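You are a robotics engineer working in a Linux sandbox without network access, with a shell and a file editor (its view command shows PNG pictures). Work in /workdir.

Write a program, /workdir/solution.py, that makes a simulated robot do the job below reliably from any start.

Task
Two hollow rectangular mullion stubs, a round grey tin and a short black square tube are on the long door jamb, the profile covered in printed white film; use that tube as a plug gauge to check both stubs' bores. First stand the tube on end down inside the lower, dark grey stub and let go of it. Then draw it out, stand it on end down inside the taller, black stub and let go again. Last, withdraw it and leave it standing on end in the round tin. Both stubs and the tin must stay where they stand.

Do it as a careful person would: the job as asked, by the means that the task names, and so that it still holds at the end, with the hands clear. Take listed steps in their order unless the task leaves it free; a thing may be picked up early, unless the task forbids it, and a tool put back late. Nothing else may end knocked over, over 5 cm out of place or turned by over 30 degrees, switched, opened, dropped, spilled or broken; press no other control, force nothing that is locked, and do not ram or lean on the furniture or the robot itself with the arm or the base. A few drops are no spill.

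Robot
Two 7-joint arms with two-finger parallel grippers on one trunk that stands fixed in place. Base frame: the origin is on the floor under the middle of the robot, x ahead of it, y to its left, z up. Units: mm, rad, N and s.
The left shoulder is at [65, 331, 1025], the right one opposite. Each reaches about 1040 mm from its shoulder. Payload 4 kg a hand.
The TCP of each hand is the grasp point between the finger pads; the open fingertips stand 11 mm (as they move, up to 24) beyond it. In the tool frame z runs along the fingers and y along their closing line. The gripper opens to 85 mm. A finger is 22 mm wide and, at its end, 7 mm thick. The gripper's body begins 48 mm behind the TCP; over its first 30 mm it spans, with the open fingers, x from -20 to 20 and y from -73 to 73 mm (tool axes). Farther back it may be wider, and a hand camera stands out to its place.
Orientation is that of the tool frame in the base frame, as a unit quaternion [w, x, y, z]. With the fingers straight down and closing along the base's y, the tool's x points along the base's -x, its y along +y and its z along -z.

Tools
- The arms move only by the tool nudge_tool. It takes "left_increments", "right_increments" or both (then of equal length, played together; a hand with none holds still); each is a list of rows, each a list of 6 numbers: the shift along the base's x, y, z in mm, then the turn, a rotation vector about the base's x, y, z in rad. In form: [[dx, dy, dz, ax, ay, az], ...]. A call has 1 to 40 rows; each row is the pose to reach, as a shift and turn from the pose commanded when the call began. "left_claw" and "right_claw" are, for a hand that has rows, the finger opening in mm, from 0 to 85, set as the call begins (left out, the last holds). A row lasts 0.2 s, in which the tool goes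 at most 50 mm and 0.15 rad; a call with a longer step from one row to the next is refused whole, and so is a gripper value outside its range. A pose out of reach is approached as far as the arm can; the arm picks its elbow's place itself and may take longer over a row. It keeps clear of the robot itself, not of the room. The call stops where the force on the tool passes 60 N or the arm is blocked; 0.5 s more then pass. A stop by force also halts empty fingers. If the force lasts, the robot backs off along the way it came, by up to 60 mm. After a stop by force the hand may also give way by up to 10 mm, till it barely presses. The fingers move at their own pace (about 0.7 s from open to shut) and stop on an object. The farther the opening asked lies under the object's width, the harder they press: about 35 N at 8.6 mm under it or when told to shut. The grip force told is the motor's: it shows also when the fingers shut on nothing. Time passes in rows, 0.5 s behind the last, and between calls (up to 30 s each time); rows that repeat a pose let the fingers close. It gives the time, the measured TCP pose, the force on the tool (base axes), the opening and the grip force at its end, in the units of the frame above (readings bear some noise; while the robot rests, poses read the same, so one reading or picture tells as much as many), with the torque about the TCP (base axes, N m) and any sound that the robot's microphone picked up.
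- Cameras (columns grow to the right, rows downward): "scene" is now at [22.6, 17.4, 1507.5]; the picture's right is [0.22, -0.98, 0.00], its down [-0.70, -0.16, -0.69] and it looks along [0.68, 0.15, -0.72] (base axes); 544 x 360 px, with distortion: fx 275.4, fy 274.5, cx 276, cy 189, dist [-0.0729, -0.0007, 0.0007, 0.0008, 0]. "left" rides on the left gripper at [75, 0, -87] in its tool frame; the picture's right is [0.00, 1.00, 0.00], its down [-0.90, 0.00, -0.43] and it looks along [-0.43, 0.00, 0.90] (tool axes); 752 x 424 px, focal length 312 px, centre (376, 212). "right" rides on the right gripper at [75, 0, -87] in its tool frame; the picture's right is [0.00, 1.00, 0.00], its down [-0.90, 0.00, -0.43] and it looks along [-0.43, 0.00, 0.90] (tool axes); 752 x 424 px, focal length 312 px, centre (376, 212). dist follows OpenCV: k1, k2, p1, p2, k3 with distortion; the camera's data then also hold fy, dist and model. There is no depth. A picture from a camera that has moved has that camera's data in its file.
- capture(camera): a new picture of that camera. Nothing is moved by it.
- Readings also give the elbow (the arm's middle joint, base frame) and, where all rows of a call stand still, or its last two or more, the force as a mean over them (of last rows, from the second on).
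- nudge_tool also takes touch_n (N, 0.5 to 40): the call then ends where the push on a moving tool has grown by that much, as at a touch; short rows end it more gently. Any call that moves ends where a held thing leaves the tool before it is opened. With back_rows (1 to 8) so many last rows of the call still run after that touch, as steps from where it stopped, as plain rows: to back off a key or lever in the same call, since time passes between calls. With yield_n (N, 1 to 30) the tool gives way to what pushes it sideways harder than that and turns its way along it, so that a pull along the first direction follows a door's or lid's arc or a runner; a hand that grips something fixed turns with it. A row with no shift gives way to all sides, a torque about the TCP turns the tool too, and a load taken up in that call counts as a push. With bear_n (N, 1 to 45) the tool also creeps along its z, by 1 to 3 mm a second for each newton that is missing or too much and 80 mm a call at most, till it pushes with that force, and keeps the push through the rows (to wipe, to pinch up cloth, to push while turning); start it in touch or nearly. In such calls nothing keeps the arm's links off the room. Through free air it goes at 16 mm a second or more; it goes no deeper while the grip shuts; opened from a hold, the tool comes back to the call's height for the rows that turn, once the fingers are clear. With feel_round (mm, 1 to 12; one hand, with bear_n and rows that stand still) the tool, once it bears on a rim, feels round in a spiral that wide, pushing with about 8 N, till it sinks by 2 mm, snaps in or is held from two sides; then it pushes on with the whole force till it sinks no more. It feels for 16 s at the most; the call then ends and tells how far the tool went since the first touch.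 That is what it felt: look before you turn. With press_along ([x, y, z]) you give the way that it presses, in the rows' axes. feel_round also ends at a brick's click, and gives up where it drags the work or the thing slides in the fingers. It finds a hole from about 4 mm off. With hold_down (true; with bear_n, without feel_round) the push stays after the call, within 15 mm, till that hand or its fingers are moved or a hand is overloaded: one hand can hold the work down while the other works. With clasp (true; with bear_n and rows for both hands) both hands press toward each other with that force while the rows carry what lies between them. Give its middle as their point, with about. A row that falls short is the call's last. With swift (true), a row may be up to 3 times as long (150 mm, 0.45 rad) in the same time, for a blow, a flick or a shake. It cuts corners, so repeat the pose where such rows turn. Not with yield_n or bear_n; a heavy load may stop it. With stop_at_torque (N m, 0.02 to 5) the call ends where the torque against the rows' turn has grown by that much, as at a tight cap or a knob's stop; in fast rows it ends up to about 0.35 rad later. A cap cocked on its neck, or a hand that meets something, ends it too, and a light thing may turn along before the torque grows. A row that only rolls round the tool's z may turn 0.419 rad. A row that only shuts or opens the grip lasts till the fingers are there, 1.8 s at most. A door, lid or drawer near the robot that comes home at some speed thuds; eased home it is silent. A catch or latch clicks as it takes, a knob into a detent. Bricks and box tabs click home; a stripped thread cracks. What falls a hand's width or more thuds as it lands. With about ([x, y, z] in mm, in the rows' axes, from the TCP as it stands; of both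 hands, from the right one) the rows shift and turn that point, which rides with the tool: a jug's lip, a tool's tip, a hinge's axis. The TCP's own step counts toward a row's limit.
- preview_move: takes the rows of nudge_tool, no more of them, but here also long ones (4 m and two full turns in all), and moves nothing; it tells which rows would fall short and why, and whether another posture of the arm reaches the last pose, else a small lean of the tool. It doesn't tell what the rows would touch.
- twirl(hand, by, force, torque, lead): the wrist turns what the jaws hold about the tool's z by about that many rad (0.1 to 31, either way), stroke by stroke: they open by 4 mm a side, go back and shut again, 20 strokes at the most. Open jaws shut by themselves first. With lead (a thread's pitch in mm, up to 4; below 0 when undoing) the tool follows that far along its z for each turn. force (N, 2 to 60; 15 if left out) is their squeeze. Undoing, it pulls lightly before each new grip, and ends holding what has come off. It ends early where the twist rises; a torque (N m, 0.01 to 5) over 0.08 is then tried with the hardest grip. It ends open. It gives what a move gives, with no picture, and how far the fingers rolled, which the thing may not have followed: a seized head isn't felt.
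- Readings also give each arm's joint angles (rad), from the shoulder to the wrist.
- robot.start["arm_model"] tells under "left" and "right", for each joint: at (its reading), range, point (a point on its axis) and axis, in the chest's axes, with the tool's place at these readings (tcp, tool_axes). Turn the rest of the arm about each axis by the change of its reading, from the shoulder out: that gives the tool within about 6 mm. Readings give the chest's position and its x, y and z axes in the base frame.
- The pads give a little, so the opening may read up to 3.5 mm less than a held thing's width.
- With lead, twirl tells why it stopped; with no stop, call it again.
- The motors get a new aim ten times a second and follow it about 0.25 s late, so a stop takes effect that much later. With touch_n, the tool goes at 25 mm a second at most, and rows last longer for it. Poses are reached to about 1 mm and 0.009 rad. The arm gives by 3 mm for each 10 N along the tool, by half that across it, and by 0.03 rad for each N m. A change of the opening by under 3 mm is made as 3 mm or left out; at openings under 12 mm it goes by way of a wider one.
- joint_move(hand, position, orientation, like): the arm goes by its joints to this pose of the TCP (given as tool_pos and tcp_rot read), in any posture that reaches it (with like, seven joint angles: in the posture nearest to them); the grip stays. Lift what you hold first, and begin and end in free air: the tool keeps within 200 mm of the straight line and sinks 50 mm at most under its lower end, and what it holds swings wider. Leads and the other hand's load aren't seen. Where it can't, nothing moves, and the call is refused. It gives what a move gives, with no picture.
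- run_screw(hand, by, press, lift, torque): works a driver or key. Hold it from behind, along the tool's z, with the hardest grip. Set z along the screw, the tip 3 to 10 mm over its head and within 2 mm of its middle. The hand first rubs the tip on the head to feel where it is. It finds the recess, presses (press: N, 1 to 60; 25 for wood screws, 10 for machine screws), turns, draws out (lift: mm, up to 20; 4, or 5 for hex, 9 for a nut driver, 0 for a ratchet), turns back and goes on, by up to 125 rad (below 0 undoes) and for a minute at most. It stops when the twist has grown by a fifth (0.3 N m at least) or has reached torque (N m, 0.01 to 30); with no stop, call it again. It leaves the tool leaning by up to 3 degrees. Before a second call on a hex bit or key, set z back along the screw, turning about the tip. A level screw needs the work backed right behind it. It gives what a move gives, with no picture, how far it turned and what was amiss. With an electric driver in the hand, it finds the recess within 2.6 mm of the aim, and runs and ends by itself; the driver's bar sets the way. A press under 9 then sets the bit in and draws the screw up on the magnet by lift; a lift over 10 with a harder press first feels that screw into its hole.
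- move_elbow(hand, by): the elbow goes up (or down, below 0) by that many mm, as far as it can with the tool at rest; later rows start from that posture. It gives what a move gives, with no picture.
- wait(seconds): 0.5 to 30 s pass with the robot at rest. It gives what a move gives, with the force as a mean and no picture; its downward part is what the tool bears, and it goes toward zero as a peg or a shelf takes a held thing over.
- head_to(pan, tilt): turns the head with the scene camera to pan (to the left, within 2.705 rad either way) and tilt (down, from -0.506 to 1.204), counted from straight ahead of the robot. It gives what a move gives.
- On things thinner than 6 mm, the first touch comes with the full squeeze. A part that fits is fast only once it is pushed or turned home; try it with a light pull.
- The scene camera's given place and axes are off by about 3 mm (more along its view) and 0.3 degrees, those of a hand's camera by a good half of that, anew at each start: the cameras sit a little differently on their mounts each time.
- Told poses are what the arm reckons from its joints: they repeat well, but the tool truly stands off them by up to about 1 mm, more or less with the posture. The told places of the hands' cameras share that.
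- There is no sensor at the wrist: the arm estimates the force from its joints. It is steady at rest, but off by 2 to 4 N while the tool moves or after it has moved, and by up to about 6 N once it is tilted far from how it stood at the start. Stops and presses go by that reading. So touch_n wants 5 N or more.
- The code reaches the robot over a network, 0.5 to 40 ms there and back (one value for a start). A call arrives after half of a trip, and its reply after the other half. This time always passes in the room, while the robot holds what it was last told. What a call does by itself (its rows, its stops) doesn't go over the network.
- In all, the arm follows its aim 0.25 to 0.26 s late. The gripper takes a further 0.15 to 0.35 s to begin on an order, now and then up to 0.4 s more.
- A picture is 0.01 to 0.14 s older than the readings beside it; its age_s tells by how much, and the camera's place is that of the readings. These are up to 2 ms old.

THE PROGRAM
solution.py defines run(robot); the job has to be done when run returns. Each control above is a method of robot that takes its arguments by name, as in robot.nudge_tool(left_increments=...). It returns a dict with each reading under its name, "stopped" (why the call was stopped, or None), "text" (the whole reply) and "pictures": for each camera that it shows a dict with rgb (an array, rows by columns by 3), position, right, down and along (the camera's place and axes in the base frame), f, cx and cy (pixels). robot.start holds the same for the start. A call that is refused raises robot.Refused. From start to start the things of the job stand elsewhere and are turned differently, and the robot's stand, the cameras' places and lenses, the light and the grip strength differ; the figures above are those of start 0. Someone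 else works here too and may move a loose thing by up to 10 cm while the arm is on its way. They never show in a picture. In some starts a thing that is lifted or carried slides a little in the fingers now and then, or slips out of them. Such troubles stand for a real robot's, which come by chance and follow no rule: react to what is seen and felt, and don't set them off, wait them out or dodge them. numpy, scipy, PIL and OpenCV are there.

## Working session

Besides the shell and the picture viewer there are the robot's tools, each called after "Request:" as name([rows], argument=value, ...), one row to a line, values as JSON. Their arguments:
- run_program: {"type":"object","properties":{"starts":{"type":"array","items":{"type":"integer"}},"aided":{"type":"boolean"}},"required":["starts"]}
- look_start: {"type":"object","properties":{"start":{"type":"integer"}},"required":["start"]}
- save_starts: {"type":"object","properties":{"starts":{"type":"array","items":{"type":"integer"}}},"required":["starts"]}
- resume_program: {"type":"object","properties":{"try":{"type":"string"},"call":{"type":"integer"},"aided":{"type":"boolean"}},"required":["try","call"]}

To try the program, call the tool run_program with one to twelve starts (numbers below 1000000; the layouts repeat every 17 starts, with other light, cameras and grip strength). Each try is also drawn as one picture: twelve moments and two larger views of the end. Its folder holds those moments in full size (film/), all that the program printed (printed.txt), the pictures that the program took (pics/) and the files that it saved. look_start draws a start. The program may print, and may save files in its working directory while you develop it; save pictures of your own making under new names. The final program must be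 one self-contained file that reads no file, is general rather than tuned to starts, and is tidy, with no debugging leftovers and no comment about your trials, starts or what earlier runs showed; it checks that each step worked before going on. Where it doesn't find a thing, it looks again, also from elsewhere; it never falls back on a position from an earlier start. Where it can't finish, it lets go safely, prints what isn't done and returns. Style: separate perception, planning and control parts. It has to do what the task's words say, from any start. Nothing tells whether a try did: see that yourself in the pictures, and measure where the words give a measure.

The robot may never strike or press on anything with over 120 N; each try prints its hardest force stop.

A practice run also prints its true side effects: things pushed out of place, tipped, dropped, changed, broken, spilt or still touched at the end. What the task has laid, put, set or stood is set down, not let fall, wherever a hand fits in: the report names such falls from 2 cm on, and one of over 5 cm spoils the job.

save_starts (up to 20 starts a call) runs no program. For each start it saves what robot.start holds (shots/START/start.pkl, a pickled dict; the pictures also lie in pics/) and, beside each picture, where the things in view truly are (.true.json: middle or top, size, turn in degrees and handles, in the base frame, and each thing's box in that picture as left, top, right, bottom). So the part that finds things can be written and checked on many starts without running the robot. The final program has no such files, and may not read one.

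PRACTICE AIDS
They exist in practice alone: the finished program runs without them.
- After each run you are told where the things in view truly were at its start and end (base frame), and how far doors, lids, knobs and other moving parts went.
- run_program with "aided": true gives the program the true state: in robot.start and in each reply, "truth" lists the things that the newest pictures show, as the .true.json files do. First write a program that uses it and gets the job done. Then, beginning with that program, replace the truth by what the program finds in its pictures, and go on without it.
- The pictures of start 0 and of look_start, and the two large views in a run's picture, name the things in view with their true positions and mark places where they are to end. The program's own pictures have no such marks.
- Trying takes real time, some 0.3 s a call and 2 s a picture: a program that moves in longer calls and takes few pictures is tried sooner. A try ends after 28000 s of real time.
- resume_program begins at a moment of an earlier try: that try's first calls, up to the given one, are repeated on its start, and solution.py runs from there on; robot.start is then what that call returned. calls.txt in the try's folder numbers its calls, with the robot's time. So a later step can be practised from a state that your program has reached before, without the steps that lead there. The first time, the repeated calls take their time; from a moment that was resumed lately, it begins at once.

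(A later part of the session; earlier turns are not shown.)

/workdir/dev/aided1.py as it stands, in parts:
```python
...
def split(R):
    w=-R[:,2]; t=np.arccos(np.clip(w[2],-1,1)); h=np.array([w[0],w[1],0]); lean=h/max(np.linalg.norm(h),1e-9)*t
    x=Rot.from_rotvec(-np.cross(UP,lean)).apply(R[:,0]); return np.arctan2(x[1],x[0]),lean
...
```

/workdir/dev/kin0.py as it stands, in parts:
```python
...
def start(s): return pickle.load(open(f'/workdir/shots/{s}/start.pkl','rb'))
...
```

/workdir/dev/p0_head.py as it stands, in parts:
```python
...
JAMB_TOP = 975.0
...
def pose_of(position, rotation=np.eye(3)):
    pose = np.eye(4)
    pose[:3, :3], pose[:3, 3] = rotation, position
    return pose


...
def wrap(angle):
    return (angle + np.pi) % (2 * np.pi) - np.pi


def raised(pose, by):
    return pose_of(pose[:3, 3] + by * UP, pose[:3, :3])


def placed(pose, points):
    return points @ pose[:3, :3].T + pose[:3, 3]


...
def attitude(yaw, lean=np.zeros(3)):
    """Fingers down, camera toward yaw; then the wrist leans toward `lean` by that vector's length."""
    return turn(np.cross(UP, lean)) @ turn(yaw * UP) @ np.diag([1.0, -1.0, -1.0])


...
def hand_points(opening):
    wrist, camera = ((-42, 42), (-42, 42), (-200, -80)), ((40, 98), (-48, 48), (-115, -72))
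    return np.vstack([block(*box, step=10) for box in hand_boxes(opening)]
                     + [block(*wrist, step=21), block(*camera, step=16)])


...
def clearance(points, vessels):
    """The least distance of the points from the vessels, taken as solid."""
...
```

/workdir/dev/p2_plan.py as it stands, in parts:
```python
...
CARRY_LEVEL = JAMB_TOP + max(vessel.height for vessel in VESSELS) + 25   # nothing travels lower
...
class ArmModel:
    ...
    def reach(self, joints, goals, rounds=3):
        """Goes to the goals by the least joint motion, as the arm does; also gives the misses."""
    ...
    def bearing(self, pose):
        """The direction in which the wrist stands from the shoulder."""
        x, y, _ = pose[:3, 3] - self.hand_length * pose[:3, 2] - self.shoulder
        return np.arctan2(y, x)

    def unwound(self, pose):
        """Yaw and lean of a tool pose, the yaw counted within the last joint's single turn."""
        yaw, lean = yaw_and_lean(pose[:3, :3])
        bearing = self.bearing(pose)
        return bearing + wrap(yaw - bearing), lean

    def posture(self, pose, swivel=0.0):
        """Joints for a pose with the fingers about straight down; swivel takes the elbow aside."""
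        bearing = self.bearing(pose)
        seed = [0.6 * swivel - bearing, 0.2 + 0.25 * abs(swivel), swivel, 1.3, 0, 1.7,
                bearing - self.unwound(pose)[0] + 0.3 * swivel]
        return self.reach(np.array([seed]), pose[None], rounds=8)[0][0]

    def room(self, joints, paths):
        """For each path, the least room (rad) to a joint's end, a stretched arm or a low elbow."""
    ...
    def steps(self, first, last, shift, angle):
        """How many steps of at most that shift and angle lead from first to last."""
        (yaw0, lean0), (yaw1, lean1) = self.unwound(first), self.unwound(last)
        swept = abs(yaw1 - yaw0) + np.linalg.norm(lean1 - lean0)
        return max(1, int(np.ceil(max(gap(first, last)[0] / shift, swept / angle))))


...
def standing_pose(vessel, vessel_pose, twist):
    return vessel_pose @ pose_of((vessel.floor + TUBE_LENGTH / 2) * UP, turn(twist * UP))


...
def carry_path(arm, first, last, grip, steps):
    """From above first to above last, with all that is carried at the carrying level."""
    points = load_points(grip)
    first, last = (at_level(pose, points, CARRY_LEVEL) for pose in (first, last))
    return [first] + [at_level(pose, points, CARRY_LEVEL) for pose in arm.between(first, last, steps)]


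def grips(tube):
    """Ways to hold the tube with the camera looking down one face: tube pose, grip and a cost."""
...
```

```bash
cd /workdir && cat dev/p2_plan.py && cat dev/aided2.py
```

```text
# ======================================================================================
# Planning
# ======================================================================================

CARRY_LEVEL = JAMB_TOP + max(vessel.height for vessel in VESSELS) + 25   # nothing travels lower
READY_LEVEL = JAMB_TOP + 200    # of the TCP, where the arm changes posture
SWIVELS = (-1.5, -1.0, -0.5, 0.0, 0.5, 1.0, 1.5)


class ArmModel:
    """The arm's kinematics, for many postures at once."""

    def __init__(self, start, hand):
        model = start["arm_model"][hand]
        chest = pose_of(start["chest position"], np.array(start["chest axes"]).T)
        axes = np.array(model["axis"]) @ chest[:3, :3].T
        self.axes = axes / np.linalg.norm(axes, axis=1, keepdims=True)
        self.points = placed(chest, np.array(model["point"]))
        self.tool = chest @ pose_of(model["tcp"], np.array(model["tool_axes"]).T)
        self.at = np.array(model["at"])
        self.low, self.high = np.array(model["range"]).T
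        self.trunk, self.shoulder = chest[:3, 3], self.points[1]
        self.hand_length = np.linalg.norm(self.tool[:3, 3] - self.points[5])

    def forward(self, joints):
        """Tool poses, and a point and the axis of each joint."""
        moved = np.tile(np.eye(4), (len(joints), 1, 1))
        points, axes = [], []
        for point, axis, angle in zip(self.points, self.axes, (joints - self.at).T):
            points.append(moved[:, :3, :3] @ point + moved[:, :3, 3])
            axes.append(moved[:, :3, :3] @ axis)
            step = np.tile(np.eye(4), (len(joints), 1, 1))
            step[:, :3, :3] = turn(angle[:, None] * axis)
            step[:, :3, 3] = point - step[:, :3, :3] @ point
            moved = moved @ step
        return moved @ self.tool, np.stack(points, 1), np.stack(axes, 1)

    def reach(self, joints, goals, rounds=3):
        """Goes to the goals by the least joint motion, as the arm does; also gives the misses."""
        for left in range(rounds, -1, -1):
            tool, points, axes = self.forward(joints)
            twist = Rotation.from_matrix(goals[:, :3, :3] @ tool[:, :3, :3].transpose(0, 2, 1)).as_rotvec()
            error = np.hstack([(goals[:, :3, 3] - tool[:, :3, 3]) / 300, twist])
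            if not left:
                return joints, points, np.linalg.norm(error, axis=1)
            rates = np.concatenate([np.cross(axes, tool[:, None, :3, 3] - points) / 300, axes], 2)
            damped = rates.transpose(0, 2, 1) @ rates + 1e-3 * np.eye(6)
            joints = joints + np.clip((rates @ np.linalg.solve(damped, error[..., None]))[..., 0], -0.5, 0.5)

    def bearing(self, pose):
        """The direction in which the wrist stands from the shoulder."""
        x, y, _ = pose[:3, 3] - self.hand_length * pose[:3, 2] - self.shoulder
        return np.arctan2(y, x)

    def unwound(self, pose):
        """Yaw and lean of a tool pose, the yaw counted within the last joint's single turn."""
        yaw, lean = yaw_and_lean(pose[:3, :3])
        bearing = self.bearing(pose)
        return bearing + wrap(yaw - bearing), lean

    def posture(self, pose, swivel=0.0):
        """Joints for a pose with the fingers about straight down; swivel takes the elbow aside."""
        bearing = self.bearing(pose)
        seed = [0.6 * swivel - bearing, 0.2 + 0.25 * abs(swivel), swivel, 1.3, 0, 1.7,
                bearing - self.unwound(pose)[0] + 0.3 * swivel]
        return self.reach(np.array([seed]), pose[None], rounds=8)[0][0]

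    def room(self, joints, paths):
        """For each path, the least room (rad) to a joint's end, a stretched arm or a low elbow."""
        least = np.full(len(paths), np.inf)
        for goals in np.swapaxes(paths, 0, 1):
            joints, points, miss = self.reach(joints, goals)
            elbow, wrist = points[:, 3], points[:, 5]
            least = np.min([least, (joints - self.low).min(1), (self.high - joints).min(1),
                            joints[:, 3] - 0.25, np.abs(joints[:, 5]) - 0.25,
                            (elbow[:, 2] - CARRY_LEVEL - 130) / 300,
                            (np.linalg.norm((wrist - self.trunk)[:, :2], axis=1) - 220) / 200,
                            np.where(miss > 0.02, -1.0, 1.0)], axis=0)
        return least

    def between(self, first, last, steps):
        """Poses that lead from first to last, changing place, yaw and lean evenly."""
        (yaw0, lean0), (yaw1, lean1) = self.unwound(first), self.unwound(last)
        share = np.arange(1, steps + 1)[:, None] / steps
        poses = np.tile(np.eye(4), (steps, 1, 1))
        poses[:, :3, 3] = first[:3, 3] + share * (last[:3, 3] - first[:3, 3])
        poses[:, :3, :3] = (turn(np.cross(UP, lean0 + share * (lean1 - lean0)))
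                            @ turn((yaw0 + share * (yaw1 - yaw0)) * UP) @ attitude(0.0))
        return list(poses)

    def steps(self, first, last, shift, angle):
        """How many steps of at most that shift and angle lead from first to last."""
        (yaw0, lean0), (yaw1, lean1) = self.unwound(first), self.unwound(last)
        swept = abs(yaw1 - yaw0) + np.linalg.norm(lean1 - lean0)
        return max(1, int(np.ceil(max(gap(first, last)[0] / shift, swept / angle))))


@dataclass
class Transfer:
    """One way to take the tube and stand it in a vessel."""
    tube: np.ndarray        # the tube's pose, z toward the end that goes up, x toward the hand
    grip: np.ndarray        # the tool's pose in the tube's frame
    opening: float
    twist: float            # the tube's yaw in the vessel's frame, once it stands there
    ready: np.ndarray       # the pose and the posture from which the arm sets out
    posture: np.ndarray
    cost: float

    @property
    def grasp(self):
        return self.tube @ self.grip


def standing_pose(vessel, vessel_pose, twist):
    return vessel_pose @ pose_of((vessel.floor + TUBE_LENGTH / 2) * UP, turn(twist * UP))


def at_level(pose, points, level):
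    """The pose moved up or down till the lowest of the points, in its frame, is at that level."""
    return raised(pose, level - placed(pose, points)[:, 2].min())


def load_points(grip):
    """The corners of the held tube and of the fingers, in the tool frame."""
    fingers = [block(*box) for box in hand_boxes(TUBE_SIDE)]
    return np.vstack([placed(np.linalg.inv(grip), TUBE_CORNERS)] + fingers)


FINGERTIPS = block((-11, 11), (-45, 45), (0, 24))


def hover_pose(grasp, tube):
    """Above a grasp, with the fingertips over the vessels and over the tube."""
    return at_level(grasp, FINGERTIPS, max(CARRY_LEVEL, placed(tube, TUBE_CORNERS)[:, 2].max() + 18))


def ready_pose(arm, hover):
    """Fingers straight down, where the last joint already stands as it must for the hover pose."""
    spot = hover[:3, 3] - arm.shoulder
    spot *= np.clip(np.hypot(*spot[:2]), 330, 480) / np.hypot(*spot[:2])
    ready = pose_of([*(arm.shoulder + spot)[:2], max(READY_LEVEL, hover[2, 3])], attitude(0.0))
    bearing = arm.bearing(ready)
    ready[:3, :3] = attitude(bearing + np.clip(arm.unwound(hover)[0] - bearing, -2.7, 2.7))
    return ready


def carry_path(arm, first, last, grip, steps):
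    """From above first to above last, with all that is carried at the carrying level."""
    points = load_points(grip)
    first, last = (at_level(pose, points, CARRY_LEVEL) for pose in (first, last))
    return [first] + [at_level(pose, points, CARRY_LEVEL) for pose in arm.between(first, last, steps)]


def grips(tube):
    """Ways to hold the tube with the camera looking down one face: tube pose, grip and a cost."""
    for flip, quarter in itertools.product((0, np.pi), range(4)):
        pose = tube @ pose_of(np.zeros(3), turn([flip, 0, 0]) @ turn(quarter * np.pi / 2 * UP))
        if pose[2, 0] > 0.85:       # lying, this face up: the fingertips stay over what it lies on
            for lean, along in itertools.product(np.radians([35, 45, 55, 65, 75]), (5, 20, 35, 50)):
                out = 4 + 24 * np.sin(lean) + 11 * np.cos(lean) - TUBE_SIDE / 2
                cost = abs(along - 30) / 60 + abs(lean - 0.8) * 1.5
                yield pose, pose_of([out, 0, along], attitude(0.0, lean * heading(0.0))), cost
        elif pose[2, 2] > 0.5:      # standing, this end up
            for lean in np.radians([0, 12, 24, 36]):
                yield pose, pose_of([5 * np.sin(lean), 0, 42], attitude(0.0, lean * heading(0.0))), lean


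def plan_transfers(arm, tube, vessel, vessels):
    """The ways to get the tube into the vessel that hand and arm have room for, best first."""
    twists = np.arange(12) * np.pi / 6 if vessel.round else np.arange(4) * np.pi / 2
    hands = {opening: hand_points(opening) for opening in (58.0, 46.0)}
    transfers, paths = [], []
    for pose, grip, cost in grips(tube):
        grasp = pose @ grip
        free = {opening: clearance(placed(grasp, points), vessels) for opening, points in hands.items()}
        opening = 58.0 if free[58.0] > min(10, free[46.0] - 2) else 46.0
        if free[opening] < 3:
            continue
        hover = hover_pose(grasp, pose)
        ready = ready_pose(arm, hover)
        approach = [ready] + arm.between(ready, hover, 5) + [grasp]
        postures = {swivel: arm.posture(ready, swivel) for swivel in SWIVELS}
        for twist in twists:
            goal = standing_pose(vessel, vessels[vessel], twist) @ grip
            free_there = clearance(placed(goal, hands[58.0]), vessels)
            if free_there < 6:
                continue
            swing = abs(arm.unwound(goal)[0] - arm.unwound(grasp)[0])
            # The tube can shift in the fingers along its x only, so that is best laid along the bore.
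            across = 0 if vessel.round else abs(np.sin(twist))
            total = (cost + 0.15 * swing + 0.3 * across + 0.5 * (opening < 50)
                     - min(free[opening], 18) / 6 - min(free_there, 22) / 10)
            path = approach + carry_path(arm, grasp, goal, grip, 14) + [goal]
            for swivel, posture in postures.items():
                transfers.append(Transfer(pose, grip, opening, twist, ready, posture, total + 0.1 * abs(swivel)))
                transfers[-1].sw = swivel
                paths.append(path)
    if not transfers:
        return []
    rooms = arm.room(np.array([transfer.posture for transfer in transfers]), np.array(paths))
    for transfer, room in zip(transfers, rooms):
        transfer.cost -= 8 * min(room, 0.15) + 3 * min(room, 0.3)
        transfer.room = room
    return sorted((t for t, room in zip(transfers, rooms) if room > 0), key=lambda t: t.cost)


import pickle
np.set_printoptions(suppress=True,precision=2,linewidth=250)
def true_vessels(T):
    V={}
    for v,n in((GREY_STUB,'short mullion stub'),(BLACK_STUB,'black mullion stub')):
        V[v]=pose_of([*T[n+' bore_top']['top'][:2],975],turn(np.radians(T[n]['yaw'])*UP))
    V[TIN]=pose_of([*T['scrap tin']['centre'][:2],975]); return V
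def true_tube(T):
    t=T['square tube offcut']; R=turn(np.radians(t['yaw'])*UP)@turn([np.radians(t['tilt']),0,0])
    return pose_of(t['centre'],R@turn([-np.pi/2,0,0]))
class C:
    def __init__(s,robot): s.r=robot; s.last=dict(robot.start); s.log=[]; s.T={}; s.note(robot.start); s.arm=ArmModel(robot.start,'left'); s.prev=None
    def note(s,r):
        for t in r.get('truth',[]): s.T[t['name']+('_top' if 'top' in t else '')]=t
    def pose(s,h='left'):
        return pose_of(s.last[h+'_tool_pos'],Rotation.from_quat(np.roll(s.last[h+'_tcp_rot'],-1)).as_matrix())
    def rows(s,path,h='left'):
        P=s.pose(h); return [[float(v) for v in list(x[:3,3]-P[:3,3])+list(Rotation.from_matrix(x[:3,:3]@P[:3,:3].T).as_rotvec())] for x in path]
    def show(s,tag,r,goal):
        s.last.update(r); s.note(r)
        L=s.last; t=s.T['square tube offcut']; P=s.pose()
        cur={n:s.T[n]['centre']+[s.T[n]['yaw']] for n in('short mullion stub','black mullion stub','scrap tin') if n in s.T}
        mv=[(n,s.prev[n],cur[n]) for n in cur if s.prev and n in s.prev and np.abs(np.subtract(s.prev[n],cur[n])).max()>1.5]; s.prev=cur
        extra=[l for l in r['text'].split('\n') if not l.startswith(('left','right','chest','head pan','time','stopped'))]
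        print(f"{L['time']:5.1f} {tag:7s} {(r['stopped'] or '')[:70]} err",np.round(P[:3,3]-goal[:3,3],1),round(gap(P,goal)[1],3),'F',L['left_wrist_force'],'w',L['left_gripper_width'],L['left_grasp_force'],'q',np.round(L['left_joint angles'],2),'| tube',t['centre'],t.get('yaw'),t.get('tilt'),'inhand',np.round((np.array(t['centre'])-P[:3,3])@P[:3,:3],1),extra or '','VESSELMOVED '+str(mv) if mv else '')
    def run(s,tag,path,claw=None,**k):
        if claw is not None:k['left_claw']=claw
        for i in range(0,len(path),40):
            r=s.r.nudge_tool(left_increments=s.rows(path[i:i+40]),**k); s.last.update(r)
            if r['stopped']: break
        s.show(tag,r,path[-1]); return r
    def go(s,tag,goal,shift=35,angle=0.13,**k):
        P=s.pose(); return s.run(tag,s.arm.between(P,goal,s.arm.steps(P,goal,shift,angle)),**k)
    def jm(s,tag,goal,like):
        r=s.r.joint_move(hand='left',position=goal[:3,3].tolist(),orientation=np.roll(Rotation.from_matrix(goal[:3,:3]).as_quat(),1).tolist(),like=like.tolist()); s.show(tag,r,goal); print('      like',like)
    def cap(s,tag,*cams):
        for c in cams:
            r=s.r.capture(camera=c); s.note(r)
            s.log.append(dict(tag=tag,cam=c,pic=r['pictures'][c],truth=dict(s.T),state={k:v for k,v in s.last.items() if k not in('pictures','truth')}))
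def run(robot):
    c=C(robot)
    try: job(c)
    finally: pickle.dump(c.log,open('log.pkl','wb'))
def job(c):
    robot=c.r; arm=c.arm
    p=c.pose('right')[:3,3]; tgt=np.array([330,-250,1220.])
    r=robot.nudge_tool(right_increments=[[float(v) for v in (tgt-p)*k/8]+[0,0,0] for k in range(1,9)]); c.last.update(r)
    for i,xy in enumerate(((540,340),(380,160))):
        g=pose_of([*xy,1230],attitude(np.radians(-45),np.radians(15)*heading(np.radians(135))))
        if i==0: c.jm('survey',g,arm.posture(g))
        else: c.go('survey',g)
        c.cap(f'survey{i}','left')
    for i,v in enumerate(VESSELS):
        for attempt in range(4):
            V=true_vessels(c.T); tube=true_tube(c.T)
            P=plan_transfers(arm,tube,v,V)
            if not P: print('NO PLAN'); return
            t=P[0]; print('plan',v.name,'room',round(t.room,2),'phi',round(np.degrees(np.linalg.norm(yaw_and_lean(t.grip[:3,:3])[1]))),t.grip[:3,3])
            hover=hover_pose(t.grasp,t.tube)
            c.go('rise',raised(c.pose(),max(0,1165-c.pose()[2,3])),claw=t.opening)
            c.jm('ready',t.ready,t.posture)
            c.go('hover',hover); c.cap(f'hover{i}','left')
            if gap(true_tube(c.T),tube)[0]>2.5: print('MOVED'); continue
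            c.go('down',raised(t.grasp,35),shift=20)
            if gap(true_tube(c.T),tube)[0]>2.5: print('MOVED2'); continue
            c.go('down',t.grasp,shift=5,touch_n=10); c.cap(f'atgrip{i}','left')
            if gap(true_tube(c.T),tube)[0]>2.5: print('MOVED3'); continue
            c.go('shut',c.pose(),left_claw=0)
            goal=standing_pose(v,V[v],t.twist)@t.grip
            path=carry_path(arm,t.grasp,goal,t.grip,arm.steps(t.grasp,goal,25,0.11))
            c.go('lift',path[0],shift=15); c.cap(f'lifted{i}','left')
            if c.last['left_gripper_width']<20 or c.T['square tube offcut']['foot_top_z'][0]<1010: print('LOST'); c.go('open',c.pose(),claw=60); c.cap('lost','left','scene'); continue
            c.run('carry',path[1:]); c.cap(f'over{i}','left')
            if c.last['left_gripper_width']<20 or c.T['square tube offcut']['foot_top_z'][0]<1010: print('LOST'); c.go('open',c.pose(),claw=60); c.cap('lost','left','scene'); continue
            V=true_vessels(c.T); goal=standing_pose(v,V[v],t.twist)@t.grip
            c.go('align',raised(goal,path[-1][2,3]-goal[2,3])); 
            c.go('low',raised(goal,v.height+14),shift=15); c.cap(f'low{i}','left')
            c.go('insert',raised(goal,-20),shift=4,touch_n=6)
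            c.go('open',c.pose(),claw=58)
            c.go('away',hover_pose(goal,standing_pose(v,V[v],t.twist)),shift=20); c.cap(f'away{i}','left')
            break
```

```bash
cd /workdir && grep -l -E "MOVED|LOST" runs/004*/printed.txt; for s in 0 5; do grep -E "shut|lift|carry|align|low|insert" runs/004_start$s/printed.txt | sed -e 's/q \[[^]]*\]//' | cut -c1-230; done; ls runs/004_start0 runs/004_start0/film; cat dev/tplan.py dev/sheet.py
```

```text
 28.1 shut     err [0.2 0.1 0.1] 0.005 F [0.7, 1.0, 0.3] w 30.1 34.2  | tube [444.0, 326.0, 990.0] 40.0 0 inhand [15.7  0.3 35.2]  
 30.0 lift     err [-0.4 -0.4  0.5] 0.004 F [-0.4, 0.6, -1.6] w 30.1 34.7  | tube [444.0, 325.0, 1081.0] 40.0 0 inhand [16.4 -0.5 35. ]  
 35.6 carry    err [ 0.2 -0.3 -0.9] 0.007 F [1.8, -0.4, -1.4] w 30.1 34.8  | tube [253.0, 111.0, 1138.0] 136.0 90 inhand [15.9  0.9 35.2]  
 36.3 align    err [ 0.3 -0.3  0.3] 0.003 F [1.7, -0.3, -1.1] w 30.1 34.2  | tube [253.0, 112.0, 1139.0] 136.0 90 inhand [16.3  0.3 35. ]  
 37.4 low      err [0.  0.4 0.3] 0.01 F [-0.4, 0.1, -1.2] w 30.1 34.7  | tube [252.0, 112.0, 1108.0] 137.0 90 inhand [15.8  0.3 35.6]  
 41.2 insert  stopped in row 17 (left hand): the force on the tool changed by as muc err [-0.5 -0.1 21.1] 0.007 F [2.5, -0.4, 1.2] w 30.1 34.5  | tube [252.0, 112.0, 1050.0] 137.0 90 inhand [16.   0.2 35. ]  
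 55.6 shut     err [0.  0.1 0. ] 0.009 F [-0.7, -0.6, 2.2] w 30.8 34.9  | tube [252.0, 112.0, 1050.0] 136.0 90 inhand [-0.1 -0.3 41.7]  
 57.5 lift     err [0.5 0.2 0.3] 0.005 F [1.0, 0.1, -2.0] w 30.8 34.2  | tube [252.0, 113.0, 1141.0] 136.0 90 inhand [-1.  -0.4 41.3]  
 59.5 carry    err [-0.7  0.   0. ] 0.009 F [-1.2, 0.2, -0.8] w 30.8 34.7  | tube [364.0, 231.0, 1140.0] 167.0 89 inhand [-0.6 -0.6 42. ]  
 60.2 align    err [-0.1 -0.5 -0.3] 0.005 F [0.0, 1.1, -1.1] w 30.8 34.5  | tube [365.0, 230.0, 1140.0] 167.0 90 inhand [ 0.  -0.7 41.7]  
 60.9 low      err [-0.2  0.1  0.5] 0.005 F [0.6, -0.1, 1.5] w 30.8 34.0  | tube [365.0, 230.0, 1130.0] 167.0 90 inhand [ 0.3 -0.1 41.5]  
 65.9 insert  stopped in row 22 (left hand): the force on the tool changed by as muc err [ 0.2 -0.1 19.9] 0.004 F [-0.7, -1.2, 2.7] w 30.8 34.0  | tube [365.0, 230.0, 1050.0] 167.0 90 inhand [-0.3 -0.1 41.9]  
 81.8 shut     err [0.  0.1 0.4] 0.008 F [0.4, -1.2, -0.9] w 31.1 34.1  | tube [365.0, 231.0, 1050.0] 167.0 90 inhand [ 8.2  0.4 42. ]  
 83.5 lift     err [ 0.1 -0.2 -0.3] 0.003 F [0.9, 1.0, -1.3] w 31.1 33.7  | tube [365.0, 231.0, 1139.0] 167.0 90 inhand [ 7.7  0.2 42. ]  
 86.0 carry    err [0.3 1.  0.5] 0.007 F [-1.0, -0.9, -0.1] w 31.1 34.1  | tube [547.0, 388.0, 1140.0] 151.0 90 inhand [ 8.1  0.4 41.7]  
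 86.7 align    err [-1.  -0.6  0.1] 0.007 F [-0.3, -0.6, -0.8] w 31.1 34.4  | tube [546.0, 387.0, 1139.0] 150.0 90 inhand [ 7.3  0.1 42.5]  
 87.4 low      err [ 0.  -0.6 -0.6] 0.004 F [0.4, 0.2, -0.9] w 31.1 34.4  | tube [547.0, 387.0, 1127.0] 150.0 90 inhand [ 7.4  0.4 41.8]  
 92.2 insert  stopped in row 21 (left hand): the force on the tool changed by as muc err [-0.2  0.5 20.6] 0.003 F [-0.6, -0.3, 1.8] w 31.1 34.2  | tube [547.0, 388.0, 1054.0] 150.0 90 inhand [ 7.4  0.1 42. ]  
 28.5 shut     err [0.  0.1 0.4] 0.005 F [3.6, 3.6, 1.4] w 30.0 26.4  | tube [472.0, 274.0, 990.0] 20.0 0 inhand [15.2  0.  34.7]  
 30.3 lift     err [-0.3 -0.1 -0.6] 0.006 F [2.9, 2.8, -3.0] w 30.0 26.9  | tube [472.0, 274.0, 1079.0] 20.0 0 inhand [14.9 -0.2 34.7]  
 36.0 carry    err [0.  0.2 0.6] 0.011 F [2.8, 1.5, -4.7] w 30.0 26.7  | tube [287.0, 75.0, 1135.0] 136.0 90 inhand [18.2  0.6 39.1]  
 36.8 align    err [ 0.3  0.1 -0.6] 0.005 F [2.8, 1.5, -4.6] w 30.0 26.7  | tube [287.0, 75.0, 1133.0] 136.0 90 inhand [19.   0.5 39.7]  
 38.0 low      err [0.5 0.  0. ] 0.003 F [2.0, 2.7, -4.2] w 30.0 26.7  | tube [287.0, 75.0, 1103.0] 136.0 90 inhand [18.4  0.4 39.5]  
 41.6 insert  stopped in row 15 (left hand): the force on the tool changed by as muc err [-0.5 -0.5 26.1] 0.004 F [1.3, 1.3, -2.1] w 30.0 27.2  | tube [286.0, 75.0, 1050.0] 136.0 90 inhand [18.7  0.  39.4]  
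 59.7 shut     err [-0.1 -0.1 -0.1] 0.005 F [0.9, -1.0, -1.2] w 30.8 25.8  | tube [287.0, 75.0, 1050.0] 136.0 90 inhand [ 0.2 -0.5 41.7]  
 61.7 lift     err [0.7 0.4 0.3] 0.005 F [0.1, 2.0, -0.4] w 30.8 26.8  | tube [288.0, 76.0, 1141.0] 136.0 90 inhand [ 0.2 -0.4 41.3]  
 63.5 carry    err [-0.6  0.  -0.7] 0.005 F [-0.9, -1.1, -0.9] w 30.8 26.8  | tube [370.0, 150.0, 1140.0] 107.0 90 inhand [ 0.5  0.1 41.3]  
 64.2 align    err [-0.8 -0.2  0.3] 0.006 F [-1.2, -0.6, -0.9] w 30.8 26.7  | tube [370.0, 150.0, 1141.0] 107.0 90 inhand [ 0.2  0.3 41.3]  
 65.0 low      err [0.5 0.2 0.1] 0.004 F [-1.7, -0.4, -0.6] w 30.8 26.4  | tube [372.0, 150.0, 1130.0] 107.0 90 inhand [-0.3 -0.3 41.1]  
 70.1 insert  stopped in row 23 (left hand): the force on the tool changed by as muc err [ 0.9 -0.5 19.7] 0.004 F [-2.5, -0.6, -1.2] w 30.8 26.8  | tube [372.0, 149.0, 1050.0] 107.0 90 inhand [-0.1 -0.4 41.7]  
 81.7 shut     err [0.  0.1 0.2] 0.002 F [-1.6, 0.8, 0.8] w 31.2 26.1  | tube [372.0, 149.0, 1050.0] 107.0 90 inhand [ 8.   0.2 41.4]  
 83.4 lift     err [-0.4  0.2  0.1] 0.007 F [0.2, 0.6, -1.1] w 31.2 26.3  | tube [371.0, 149.0, 1140.0] 107.0 90 inhand [ 8.2 -0.2 41.3]  
 86.8 carry    err [ 0.   0.  -0.6] 0.011 F [-1.5, -0.7, -0.8] w 31.2 26.5  | tube [581.0, 377.0, 1139.0] 120.0 89 inhand [ 8.2  0.3 41.6]  
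 87.5 align    err [ 0.1 -0.3 -0.1] 0.003 F [0.0, -0.9, 0.3] w 31.2 26.4  | tube [580.0, 377.0, 1140.0] 120.0 90 inhand [ 8.4  0.7 41. ]  
 88.3 low      err [ 0.2 -0.3  0.7] 0.003 F [-2.8, -0.3, 0.3] w 31.2 26.7  | tube [581.0, 377.0, 1129.0] 120.0 90 inhand [ 7.7  0.3 41. ]  
 93.2 insert  stopped in row 22 (left hand): the force on the tool changed by as muc err [-0.2 -0.2 20.2] 0.008 F [-1.3, 0.9, 0.5] w 31.2 26.3  | tube [580.0, 377.0, 1054.0] 120.0 90 inhand [ 8.3  0.5 41.4]  
runs/004_start0:
calls.txt
film
film.png
log.pkl
pics
printed.txt
solution.py

runs/004_start0/film:
00_0s.png
01_13s.png
02_28s.png
03_36s.png
04_41s.png
05_50s.png
06_61s.png
07_67s.png
08_76s.png
09_82s.png
10_93s.png
11_95s.png
import kin0,time,sys
exec(open('p0_head.py').read()+open('p2_plan.py').read())
np.set_printoptions(suppress=True,precision=2,linewidth=200)
def true_vessels(T):
    V={}
    for v,n in((GREY_STUB,'short mullion stub'),(BLACK_STUB,'black mullion stub')):
        V[v]=pose_of([*T[n+' bore_top']['top'][:2],975],turn(np.radians(T[n]['yaw'])*UP))
    V[TIN]=pose_of([*T['scrap tin']['centre'][:2],975]); return V
def true_tube(T):
    t=T['square tube offcut']; R=turn(np.radians(t['yaw'])*UP)@turn([np.radians(t['tilt']),0,0])
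    return pose_of(t['centre'],R@turn([-np.pi/2,0,0]))
def desc(t,V,v):
    g=standing_pose(v,V[v],t.twist)@t.grip
    return f"pk {np.degrees(yaw_and_lean(t.grasp[:3,:3])[0]):5.0f} phi {np.degrees(np.linalg.norm(yaw_and_lean(t.grip[:3,:3])[1])):3.0f} al {t.grip[2,3]:2.0f} w {t.opening:.0f} pl {np.degrees(yaw_and_lean(g[:3,:3])[0]):5.0f} sw {t.sw:4.1f} room {t.room:.2f} free {clearance(placed(t.grasp,hand_points(t.opening)),V):.0f}"
if __name__=='__main__':
  for s in range(17):
    arm=ArmModel(kin0.start(s),'left'); T=kin0.truth(s); V=true_vessels(T); tube=true_tube(T); t0=time.time(); o=[]
    for v in VESSELS:
        P=plan_transfers(arm,tube,v,V)
        if not P: o.append('NONE'); break
        o.append(f'{len(P):3d} '+desc(P[0],V,v)); tube=standing_pose(v,V[v],P[0].twist)
    print(f'{s:2d}',' | '.join(o),round(time.time()-t0,1))
import pickle,sys,cv2,numpy as np
def sheet(ims,out,w=2,scale=1):
    ims=[cv2.resize(m,(int(752*scale),int(424*scale)),interpolation=cv2.INTER_AREA) for m in ims]
    while len(ims)%w: ims.append(ims[0]*0)
    cv2.imwrite(out,np.vstack([np.hstack(ims[i:i+w]) for i in range(0,len(ims),w)]))
if __name__=='__main__':
    L=pickle.load(open(sys.argv[1]+'/log.pkl','rb')); tags=sys.argv[2].split(','); ims=[]
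    for e in L:
        if e['tag'] in tags and e['cam']=='left':
            m=e['pic']['rgb'][...,::-1].copy(); cv2.putText(m,e['tag'],(5,25),0,0.8,(0,255,255),2); ims.append(m)
    sheet(ims,'/workdir/tmp/s.png')
```

```bash
cd /workdir && python3 - <<'E'
import re,glob
for f in sorted(glob.glob('runs/004*/printed.txt')):
    out=[]
    for l in open(f):
        m=re.search(r'^\s*[\d.]+ (\w+).*inhand \[([^\]]*)\]',l)
        if m and m.group(1) in('shut','lift','carry','low'):
            out.append(m.group(1)[:2]+':'+','.join(m.group(2).split()))
    print(f[5:17],' '.join(out))
E
python3 dev/sheet.py runs/004_start5 survey0,survey1,hover0,atgrip0,lifted0,over0
```

```text
004_start0/p sh:15.7,0.3,35.2 li:16.4,-0.5,35. ca:15.9,0.9,35.2 lo:15.8,0.3,35.6 sh:-0.1,-0.3,41.7 li:-1.,-0.4,41.3 ca:-0.6,-0.6,42. lo:0.3,-0.1,41.5 sh:8.2,0.4,42. li:7.7,0.2,42. ca:8.1,0.4,41.7 lo:7.4,0.4,41.8
004_start1/p sh:25.,1.1,45. li:24.8,0.5,44.8 ca:24.8,-0.3,45.9 lo:25.3,0.3,46.4 sh:-0.1,0.,42.2 li:0.1,-0.1,42. ca:0.3,-0.1,41.8 lo:-0.3,-0.2,42.6 sh:7.3,-0.6,41.5 li:7.8,0.5,40.9 ca:7.5,-0.3,42. lo:8.,-0.1,41.5
004_start10/ sh:5.,-0.2,24.2 li:4.7,-0.7,24.3 ca:5.4,0.2,24.5 lo:4.6,-0.1,24.6 sh:-0.1,0.3,42.2 li:0.2,0.,42.4 ca:-0.3,-0.3,42.2 lo:0.1,-0.4,42.5 sh:7.4,-0.1,41. li:8.,-0.3,40.5 ca:7.2,-0.1,40.4 lo:7.6,-0.6,41.3
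004_start12/ sh:14.3,0.9,34.1 li:15.3,0.5,34.1 ca:16.5,-0.2,34. lo:16.1,-0.5,33.6 sh:-0.7,0.3,42.4 li:-0.5,0.2,42.1 ca:-0.3,-0.3,41.9 lo:0.2,0.3,42.5 sh:6.6,0.7,41.2 li:7.4,0.2,41.1 ca:7.2,0.5,41.8 lo:7.6,0.3,41.
004_start15/ sh:33.6,0.2,41.4 li:33.7,0.6,41.1 ca:32.8,0.,41.7 lo:33.2,-0.5,41.2 sh:-0.,0.6,43.1 li:-0.2,0.7,43.5 ca:0.3,0.7,43.2 lo:0.2,0.6,42.7 sh:8.2,0.1,41.5 li:8.2,-0.,41.7 ca:7.6,0.1,41.8 lo:8.3,-0.6,42.3
004_start16/ sh:32.5,0.3,41. li:32.2,-0.4,40.7 ca:33.3,-0.2,40.8 lo:33.2,-0.1,41. sh:-0.4,0.5,41.3 li:-0.2,0.4,41. ca:-0.6,-0.2,41.6 lo:-0.,-0.3,41.3 sh:7.6,0.3,41.6 li:6.9,0.2,42. ca:7.2,0.9,41.6 lo:7.1,0.6,41.7
004_start2/p sh:10.3,-0.1,35.5 li:10.6,0.2,35.7 ca:12.6,-0.5,39.2 lo:13.,-0.5,39.2 sh:0.4,0.2,42.4 li:-0.4,-0.3,42.6 ca:0.1,0.4,42.8 lo:-0.1,-0.1,42. sh:7.1,-0.,41.8 li:7.7,0.2,42.1 ca:7.6,0.,41.3 lo:6.9,0.5,41.7
004_start5/p sh:15.2,0.,34.7 li:14.9,-0.2,34.7 ca:18.2,0.6,39.1 lo:18.4,0.4,39.5 sh:0.2,-0.5,41.7 li:0.2,-0.4,41.3 ca:0.5,0.1,41.3 lo:-0.3,-0.3,41.1 sh:8.,0.2,41.4 li:8.2,-0.2,41.3 ca:8.2,0.3,41.6 lo:7.7,0.3,41.
004_start6/p sh:15.3,0.4,34.3 li:14.8,0.1,34.4 ca:15.,-0.1,35.7 lo:14.8,0.1,35.9 sh:0.1,-0.1,41.8 li:-0.2,0.1,41.3 ca:-0.8,0.,42.1 lo:-0.,-0.3,41.8 sh:7.3,-0.1,40.7 li:6.8,-0.3,40.6 ca:7.5,-0.2,40.7 lo:7.7,-0.4,40.7
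004_start7/p sh:32.5,-0.5,41.6 li:31.7,-0.2,41.3 ca:32.2,0.4,41.8 lo:32.2,0.8,40.9 sh:0.1,-0.1,42. li:-0.1,-0.4,42.3 ca:0.1,-0.5,41.9 lo:0.4,-0.6,41.9 sh:7.8,-0.,42. li:8.6,0.1,42.4 ca:8.,1.,42.4 lo:8.5,0.7,42.4
004_start8/p sh:14.4,-0.3,35. li:15.4,0.,35.5 ca:14.6,0.6,35.7 lo:14.8,-0.2,36. sh:-0.2,0.3,42. li:-0.1,-0.5,41.8 ca:0.,0.4,41.9 lo:-0.2,-0.6,41.9 sh:6.9,0.3,41. li:6.6,0.1,40.6 ca:7.1,0.8,40.6 lo:6.8,0.6,40.5
004_start9/p sh:26.,-0.,45.4 li:26.,0.3,45.5 ca:26.1,-0.1,45.5 lo:26.1,-0.5,44.7 sh:-0.5,-0.1,42.3 li:-1.1,-0.4,42.7 ca:-1.,-1.1,42.2 lo:-1.1,-0.8,41.9 sh:15.2,-0.1,39.5 li:14.7,0.5,39.4 ca:15.2,0.4,39.5 lo:15.1,-0.3,39.2
```

View /workdir/tmp/s.png

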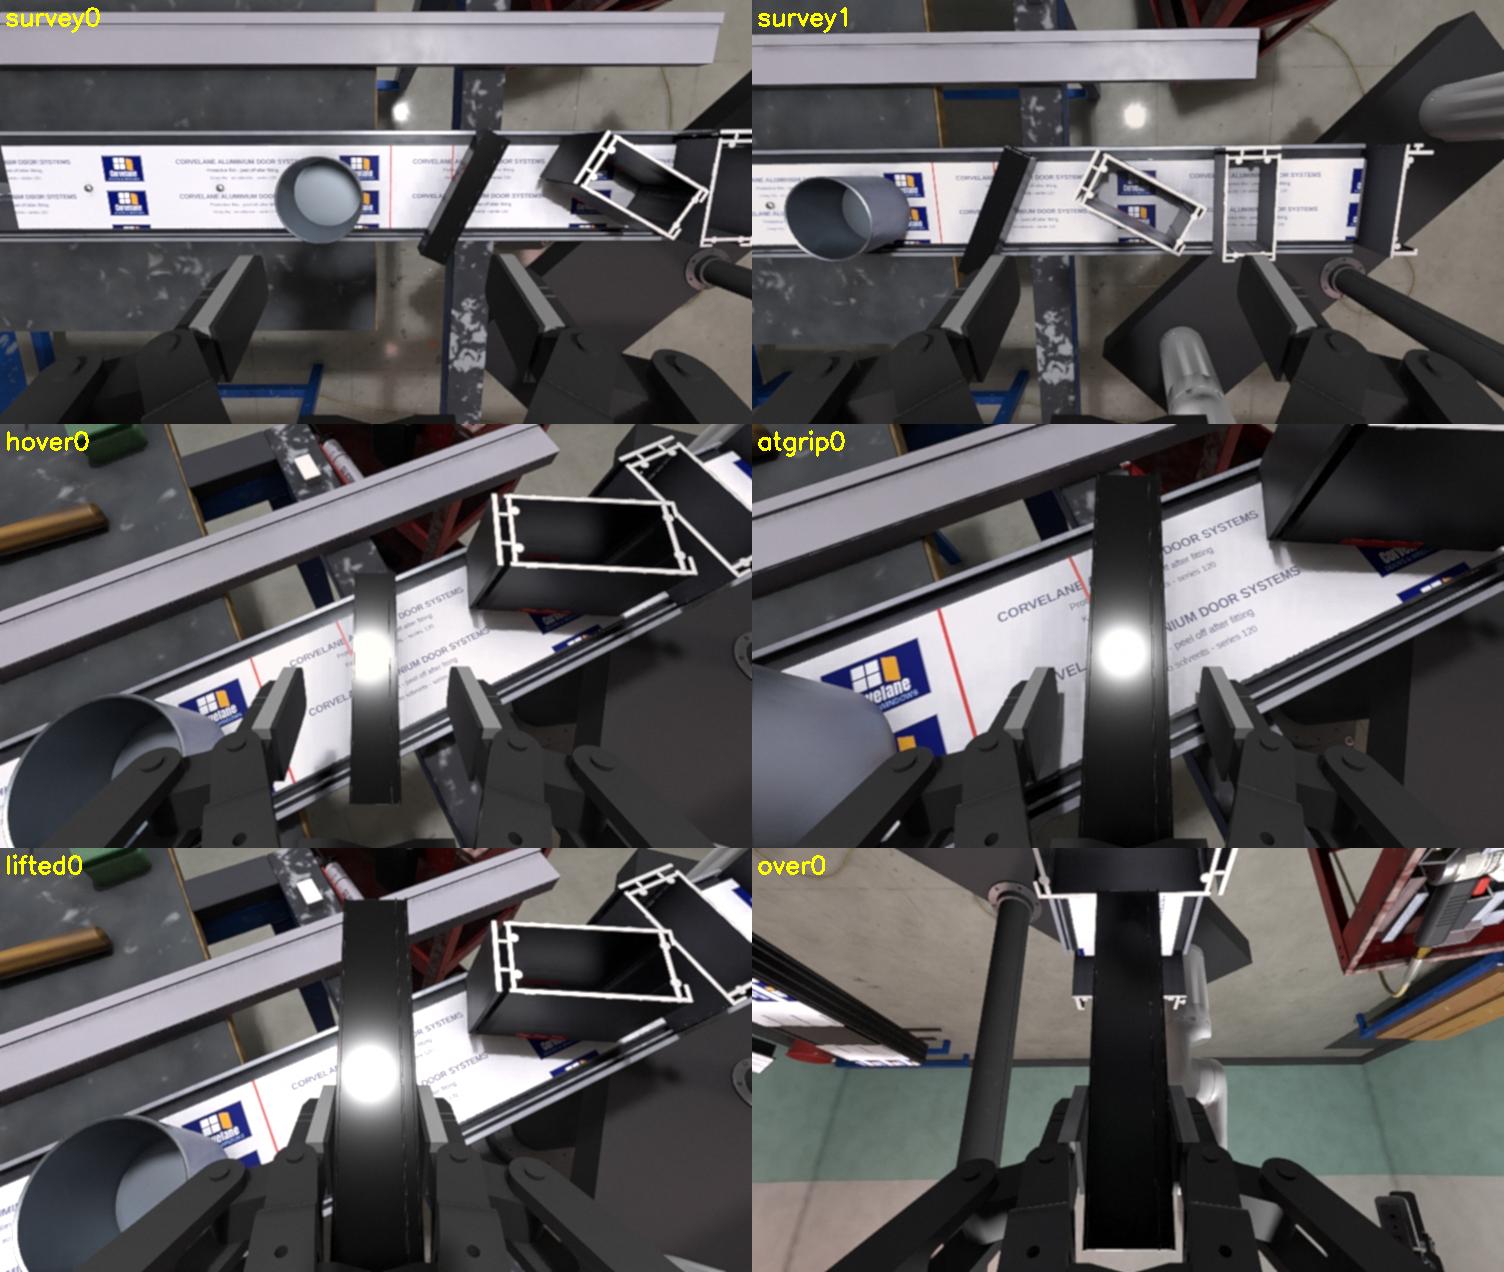

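```bash
cd /workdir/dev && cp p2_plan.py p2_old.py && python3 - <<'E'
s=open('p2_plan.py').read()
s=s.replace('''READY_LEVEL = JAMB_TOP + 200    # of the TCP, where the arm changes posture
SWIVELS = (-1.5, -1.0, -0.5, 0.0, 0.5, 1.0, 1.5)''','''STATION_LEVEL = CARRY_LEVEL + 170   # of the TCP, where the arm may change posture with the tube
SWIVELS = (-1.5, -1.0, -0.5, 0.0, 0.5, 1.0, 1.5)
ENOUGH_ROOM = 0.12''')
a=s.index('    def posture(self'); b=s.index('    def room(self')
s=s[:a]+'''    def postures(self, poses):
        """Joints for each pose, one set for each of the swivels that take the elbow aside."""
        seeds, paths = [], []
        for pose in poses:
            bearing, (yaw, lean) = self.bearing(pose), self.unwound(pose)
            wrist = pose[:3, 3] - self.hand_length * pose[:3, 2]
            tools = [attitude(yaw, share * lean) for share in (0, 0, 0.5, 1)]
            path = [pose_of(wrist + self.hand_length * tool[:, 2], tool) for tool in tools]
            for swivel in SWIVELS:
                seeds.append([0.6 * swivel - bearing, 0.2 + 0.25 * abs(swivel), swivel, 1.3, 0, 1.7,
                              bearing - yaw + 0.3 * swivel])
                paths.append(path)
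        joints = np.array(seeds)
        for goals in np.swapaxes(paths, 0, 1):
            joints = self.reach(joints, goals, rounds=4)[0]
        return wrap(joints).reshape(len(poses), len(SWIVELS), -1)

'''+s[b:]
a=s.index('@dataclass\nclass Transfer'); b=s.index('def standing_pose')
s=s[:a]+'''@dataclass
class Transfer:
    """One way to take the tube and stand it in a vessel."""
    tube: np.ndarray        # the tube's pose, z toward the end that goes up, x toward the hand
    grip: np.ndarray        # the tool's pose in the tube's frame
    opening: float
    twist: float            # the tube's yaw in the vessel's frame, once it stands there
    cost: float
    posture: np.ndarray = None      # in which the arm sets out, at the station over the grasp

    @property
    def grasp(self):
        return self.tube @ self.grip


'''+s[b:]
a=s.index('def ready_pose'); b=s.index('def carry_path')
s=s[:a]+'''def station(pose):
    return raised(pose, STATION_LEVEL - pose[2, 3])


def descent(pose):
    return [station(pose), raised(pose, (STATION_LEVEL - pose[2, 3]) / 2), pose]


def rooms_from_stations(arm, paths):
    """For each path and each swivel: the posture at the path's first pose, and the room along it."""
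    postures = arm.postures([path[0] for path in paths])
    rooms = arm.room(postures.reshape(-1, postures.shape[2]), np.repeat(paths, len(SWIVELS), axis=0))
    return postures, rooms.reshape(len(paths), -1)


def worth(room):
    return np.where(room > 0, 8 * np.minimum(room, ENOUGH_ROOM) + 3 * np.minimum(room, 0.3), -np.inf)


'''+s[b:]
a=s.index('def plan_transfers')
s=s[:a]+'''def hand_transfers(arm, tube, vessel, vessels):
    """The ways to get the tube into the vessel that the hand has room for."""
    twists = np.arange(8) * np.pi / 4 if vessel.round else np.arange(4) * np.pi / 2
    hands = {opening: hand_points(opening) for opening in (58.0, 46.0)}
    for pose, grip, cost in grips(tube):
        grasp = pose @ grip
        free = {opening: clearance(placed(grasp, points), vessels) for opening, points in hands.items()}
        opening = 58.0 if free[58.0] > min(10, free[46.0] - 2) else 46.0
        if free[opening] < 3:
            continue
        for twist in twists:
            goal = standing_pose(vessel, vessels[vessel], twist) @ grip
            free_there = clearance(placed(goal, hands[58.0]), vessels)
            if free_there < 6:
                continue
            swing = abs(arm.unwound(goal)[0] - arm.unwound(grasp)[0])
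            # The tube can shift in the fingers along its x only, so that is best laid along the bore.
            across = 0 if vessel.round else abs(np.sin(twist))
            yield Transfer(pose, grip, opening, twist,
                           cost + 0.15 * swing + 0.3 * across + 0.5 * (opening < 50)
                           - min(free[opening], 18) / 6 - min(free_there, 22) / 10)


def plan_transfers(arm, joints, tube, vessel, vessels):
    """The ways to get the tube into the vessel that hand and arm have room for, best first."""
    transfers = list(hand_transfers(arm, tube, vessel, vessels))
    if not transfers:
        return []
    grasps = [transfer.grasp for transfer in transfers]
    goals = [standing_pose(vessel, vessels[vessel], t.twist) @ t.grip for t in transfers]
    postures, to_pick = rooms_from_stations(arm, [descent(grasp) for grasp in grasps])
    _, to_place = rooms_from_stations(arm, [descent(goal) for goal in goals])
    _, straight = rooms_from_stations(arm, [descent(grasp) + carry_path(arm, grasp, goal, t.grip, 14) + [goal]
                                            for t, grasp, goal in zip(transfers, grasps, goals)])
    by_station = np.minimum(to_pick, to_place.max(1, keepdims=True))
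    values = (np.maximum(worth(straight), worth(by_station) - 1.0)
              - 0.1 * np.abs(SWIVELS) - 0.1 * np.abs(postures - joints).max(2))
    for k,(transfer, options, value) in enumerate(zip(transfers, postures, values)):
        transfer.posture, transfer.cost = options[value.argmax()], transfer.cost - value.max()
        transfer.sw=SWIVELS[value.argmax()]; transfer.room=(straight[k,value.argmax()],by_station[k,value.argmax()])
    return sorted((t for t in transfers if np.isfinite(t.cost)), key=lambda t: t.cost)


def plan_carry(arm, joints, tool, goal, grip):
    """The low path to above the goal; or, where that lacks room, the posture to take at its station."""
    path = carry_path(arm, tool, goal, grip, arm.steps(tool, goal, 25, 0.11))
    straight = arm.room(joints[None], [path + [goal]])[0]
    postures, rooms = rooms_from_stations(arm, [descent(goal)])
    if straight > min(ENOUGH_ROOM / 2, rooms.max() - 0.02):
        return path, None
    return path[-1:], postures[0, (worth(rooms[0]) - 0.1 * np.abs(postures[0] - joints).max(1)).argmax()]


'''
open('p2_plan.py','w').write(s)
t=open('tplan.py').read()
t=t.replace("room {t.room:.2f}","room {t.room[0]:.2f}/{t.room[1]:.2f}").replace("P=plan_transfers(arm,tube,v,V)","P=plan_transfers(arm,np.array(kin0.start(s)['left_joint angles']),tube,v,V)")
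open('tplan.py','w').write(t)
E
python3 tplan.py; python3 -c "
import kin0;print(kin0.start(0)['arm_model']['left']['range'])"
```

```text
 0  18 pk   -50 phi  45 al 35 w 58 pl    46 sw -0.5 room 0.25/0.28 free 42 |  36 pk   -44 phi   0 al 42 w 58 pl   -13 sw  0.0 room 0.15/0.15 free 53 |  76 pk    77 phi   0 al 42 w 58 pl    90 sw  0.0 room 0.15/-0.07 free 33 3.0
 1  32 pk   -79 phi  45 al 50 w 58 pl    46 sw -1.5 room 0.23/0.28 free 12 |  36 pk    46 phi   0 al 42 w 58 pl    80 sw  0.0 room 0.15/0.15 free 47 |  75 pk    80 phi   0 al 42 w 58 pl    90 sw  0.0 room 0.15/-0.07 free 33 3.5
 2  15 pk   -45 phi  45 al 35 w 58 pl    46 sw -1.5 room 0.25/0.20 free 18 |  40 pk   136 phi  12 al 42 w 58 pl   117 sw -1.0 room 0.29/0.29 free 49 |  67 pk   117 phi  12 al 42 w 58 pl   135 sw  0.0 room 0.28/0.06 free 31 2.2
 3 NONE 0.8
 4   4 pk    95 phi  55 al 20 w 58 pl   136 sw  1.0 room 0.00/0.01 free 21 |  30 pk    46 phi   0 al 42 w 58 pl    57 sw  0.0 room 0.14/0.13 free 53 |  76 pk    57 phi   0 al 42 w 58 pl    45 sw  0.0 room 0.13/-0.09 free 33 2.3
 5  19 pk   -70 phi  45 al 35 w 58 pl    46 sw -1.0 room 0.32/0.32 free 24 |  38 pk    46 phi   0 al 42 w 58 pl    16 sw  0.0 room 0.14/0.14 free 53 |  57 pk   106 phi  12 al 42 w 58 pl   135 sw  0.0 room 0.30/0.12 free 31 2.4
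 6  19 pk   -45 phi  45 al 35 w 58 pl    46 sw -0.5 room 0.30/0.32 free 56 |  40 pk   -44 phi   0 al 42 w 58 pl   -45 sw  0.0 room 0.14/0.14 free 53 |  34 pk   135 phi  12 al 42 w 58 pl   135 sw -0.5 room 0.25/-0.08 free 31 3.0
 7   6 pk    -3 phi  55 al 50 w 58 pl    46 sw  1.0 room 0.13/0.13 free 36 |  43 pk   136 phi  24 al 42 w 58 pl   142 sw -1.0 room 0.43/0.43 free 44 |  36 pk   142 phi  24 al 42 w 58 pl   135 sw  0.0 room 0.29/0.28 free 30 2.7
 8  19 pk   -45 phi  45 al 35 w 58 pl    46 sw -1.5 room 0.29/0.22 free 22 |  39 pk    46 phi   0 al 42 w 58 pl    24 sw  0.0 room 0.14/0.11 free 53 |  24 pk   114 phi  24 al 42 w 58 pl   135 sw  0.0 room 0.40/0.26 free 30 2.8
 9  17 pk   -45 phi  45 al 50 w 58 pl   136 sw  0.0 room 0.22/0.22 free 22 |  43 pk   136 phi  12 al 42 w 58 pl   101 sw -0.5 room 0.33/0.17 free 51 |  27 pk   101 phi  24 al 42 w 58 pl   135 sw -1.0 room 0.24/-0.12 free 30 2.5
10  15 pk    37 phi  45 al 20 w 58 pl   136 sw  0.0 room 0.14/0.15 free 18 |  41 pk    46 phi   0 al 42 w 58 pl    10 sw  0.0 room 0.14/0.12 free 53 |  24 pk   100 phi  24 al 42 w 58 pl   135 sw  0.0 room 0.31/0.02 free 30 2.4
11 NONE 0.8
12  12 pk   -46 phi  45 al 35 w 58 pl    46 sw  0.0 room 0.24/0.24 free 40 |  29 pk    46 phi   0 al 42 w 58 pl    42 sw  0.0 room 0.14/0.14 free 53 |  72 pk   132 phi  24 al 42 w 58 pl   135 sw -0.5 room 0.41/0.41 free 30 2.5
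13 NONE 0.6
14   7 pk    47 phi  45 al 20 w 58 pl   136 sw  0.0 room 0.14/0.15 free 5 |  43 pk   136 phi  24 al 42 w 58 pl   135 sw -1.0 room 0.43/0.43 free 50 |  25 pk   135 phi  24 al 42 w 58 pl   135 sw  0.0 room 0.35/0.19 free 30 2.2
15   9 pk    -0 phi  55 al 50 w 58 pl    46 sw -1.5 room 0.28/0.22 free 24 |  42 pk   136 phi  12 al 42 w 58 pl   124 sw -1.0 room 0.29/0.29 free 51 |  28 pk   124 phi  12 al 42 w 58 pl   180 sw  0.0 room 0.30/0.16 free 31 2.5
16   3 pk    62 phi  55 al 35 w 58 pl   136 sw -0.5 room 0.06/0.06 free 6 |  30 pk    46 phi   0 al 42 w 58 pl    30 sw  0.0 room 0.14/0.13 free 53 |  67 pk   120 phi  12 al 42 w 58 pl   135 sw  0.0 room 0.31/0.11 free 31 2.8
[[-3.05433, 3.05433], [-2.19911, 2.19911], [-3.05433, 3.05433], [0.03491, 2.53073], [-3.05433, 3.05433], [-2.04204, 2.04204], [-3.05433, 3.05433]]
```

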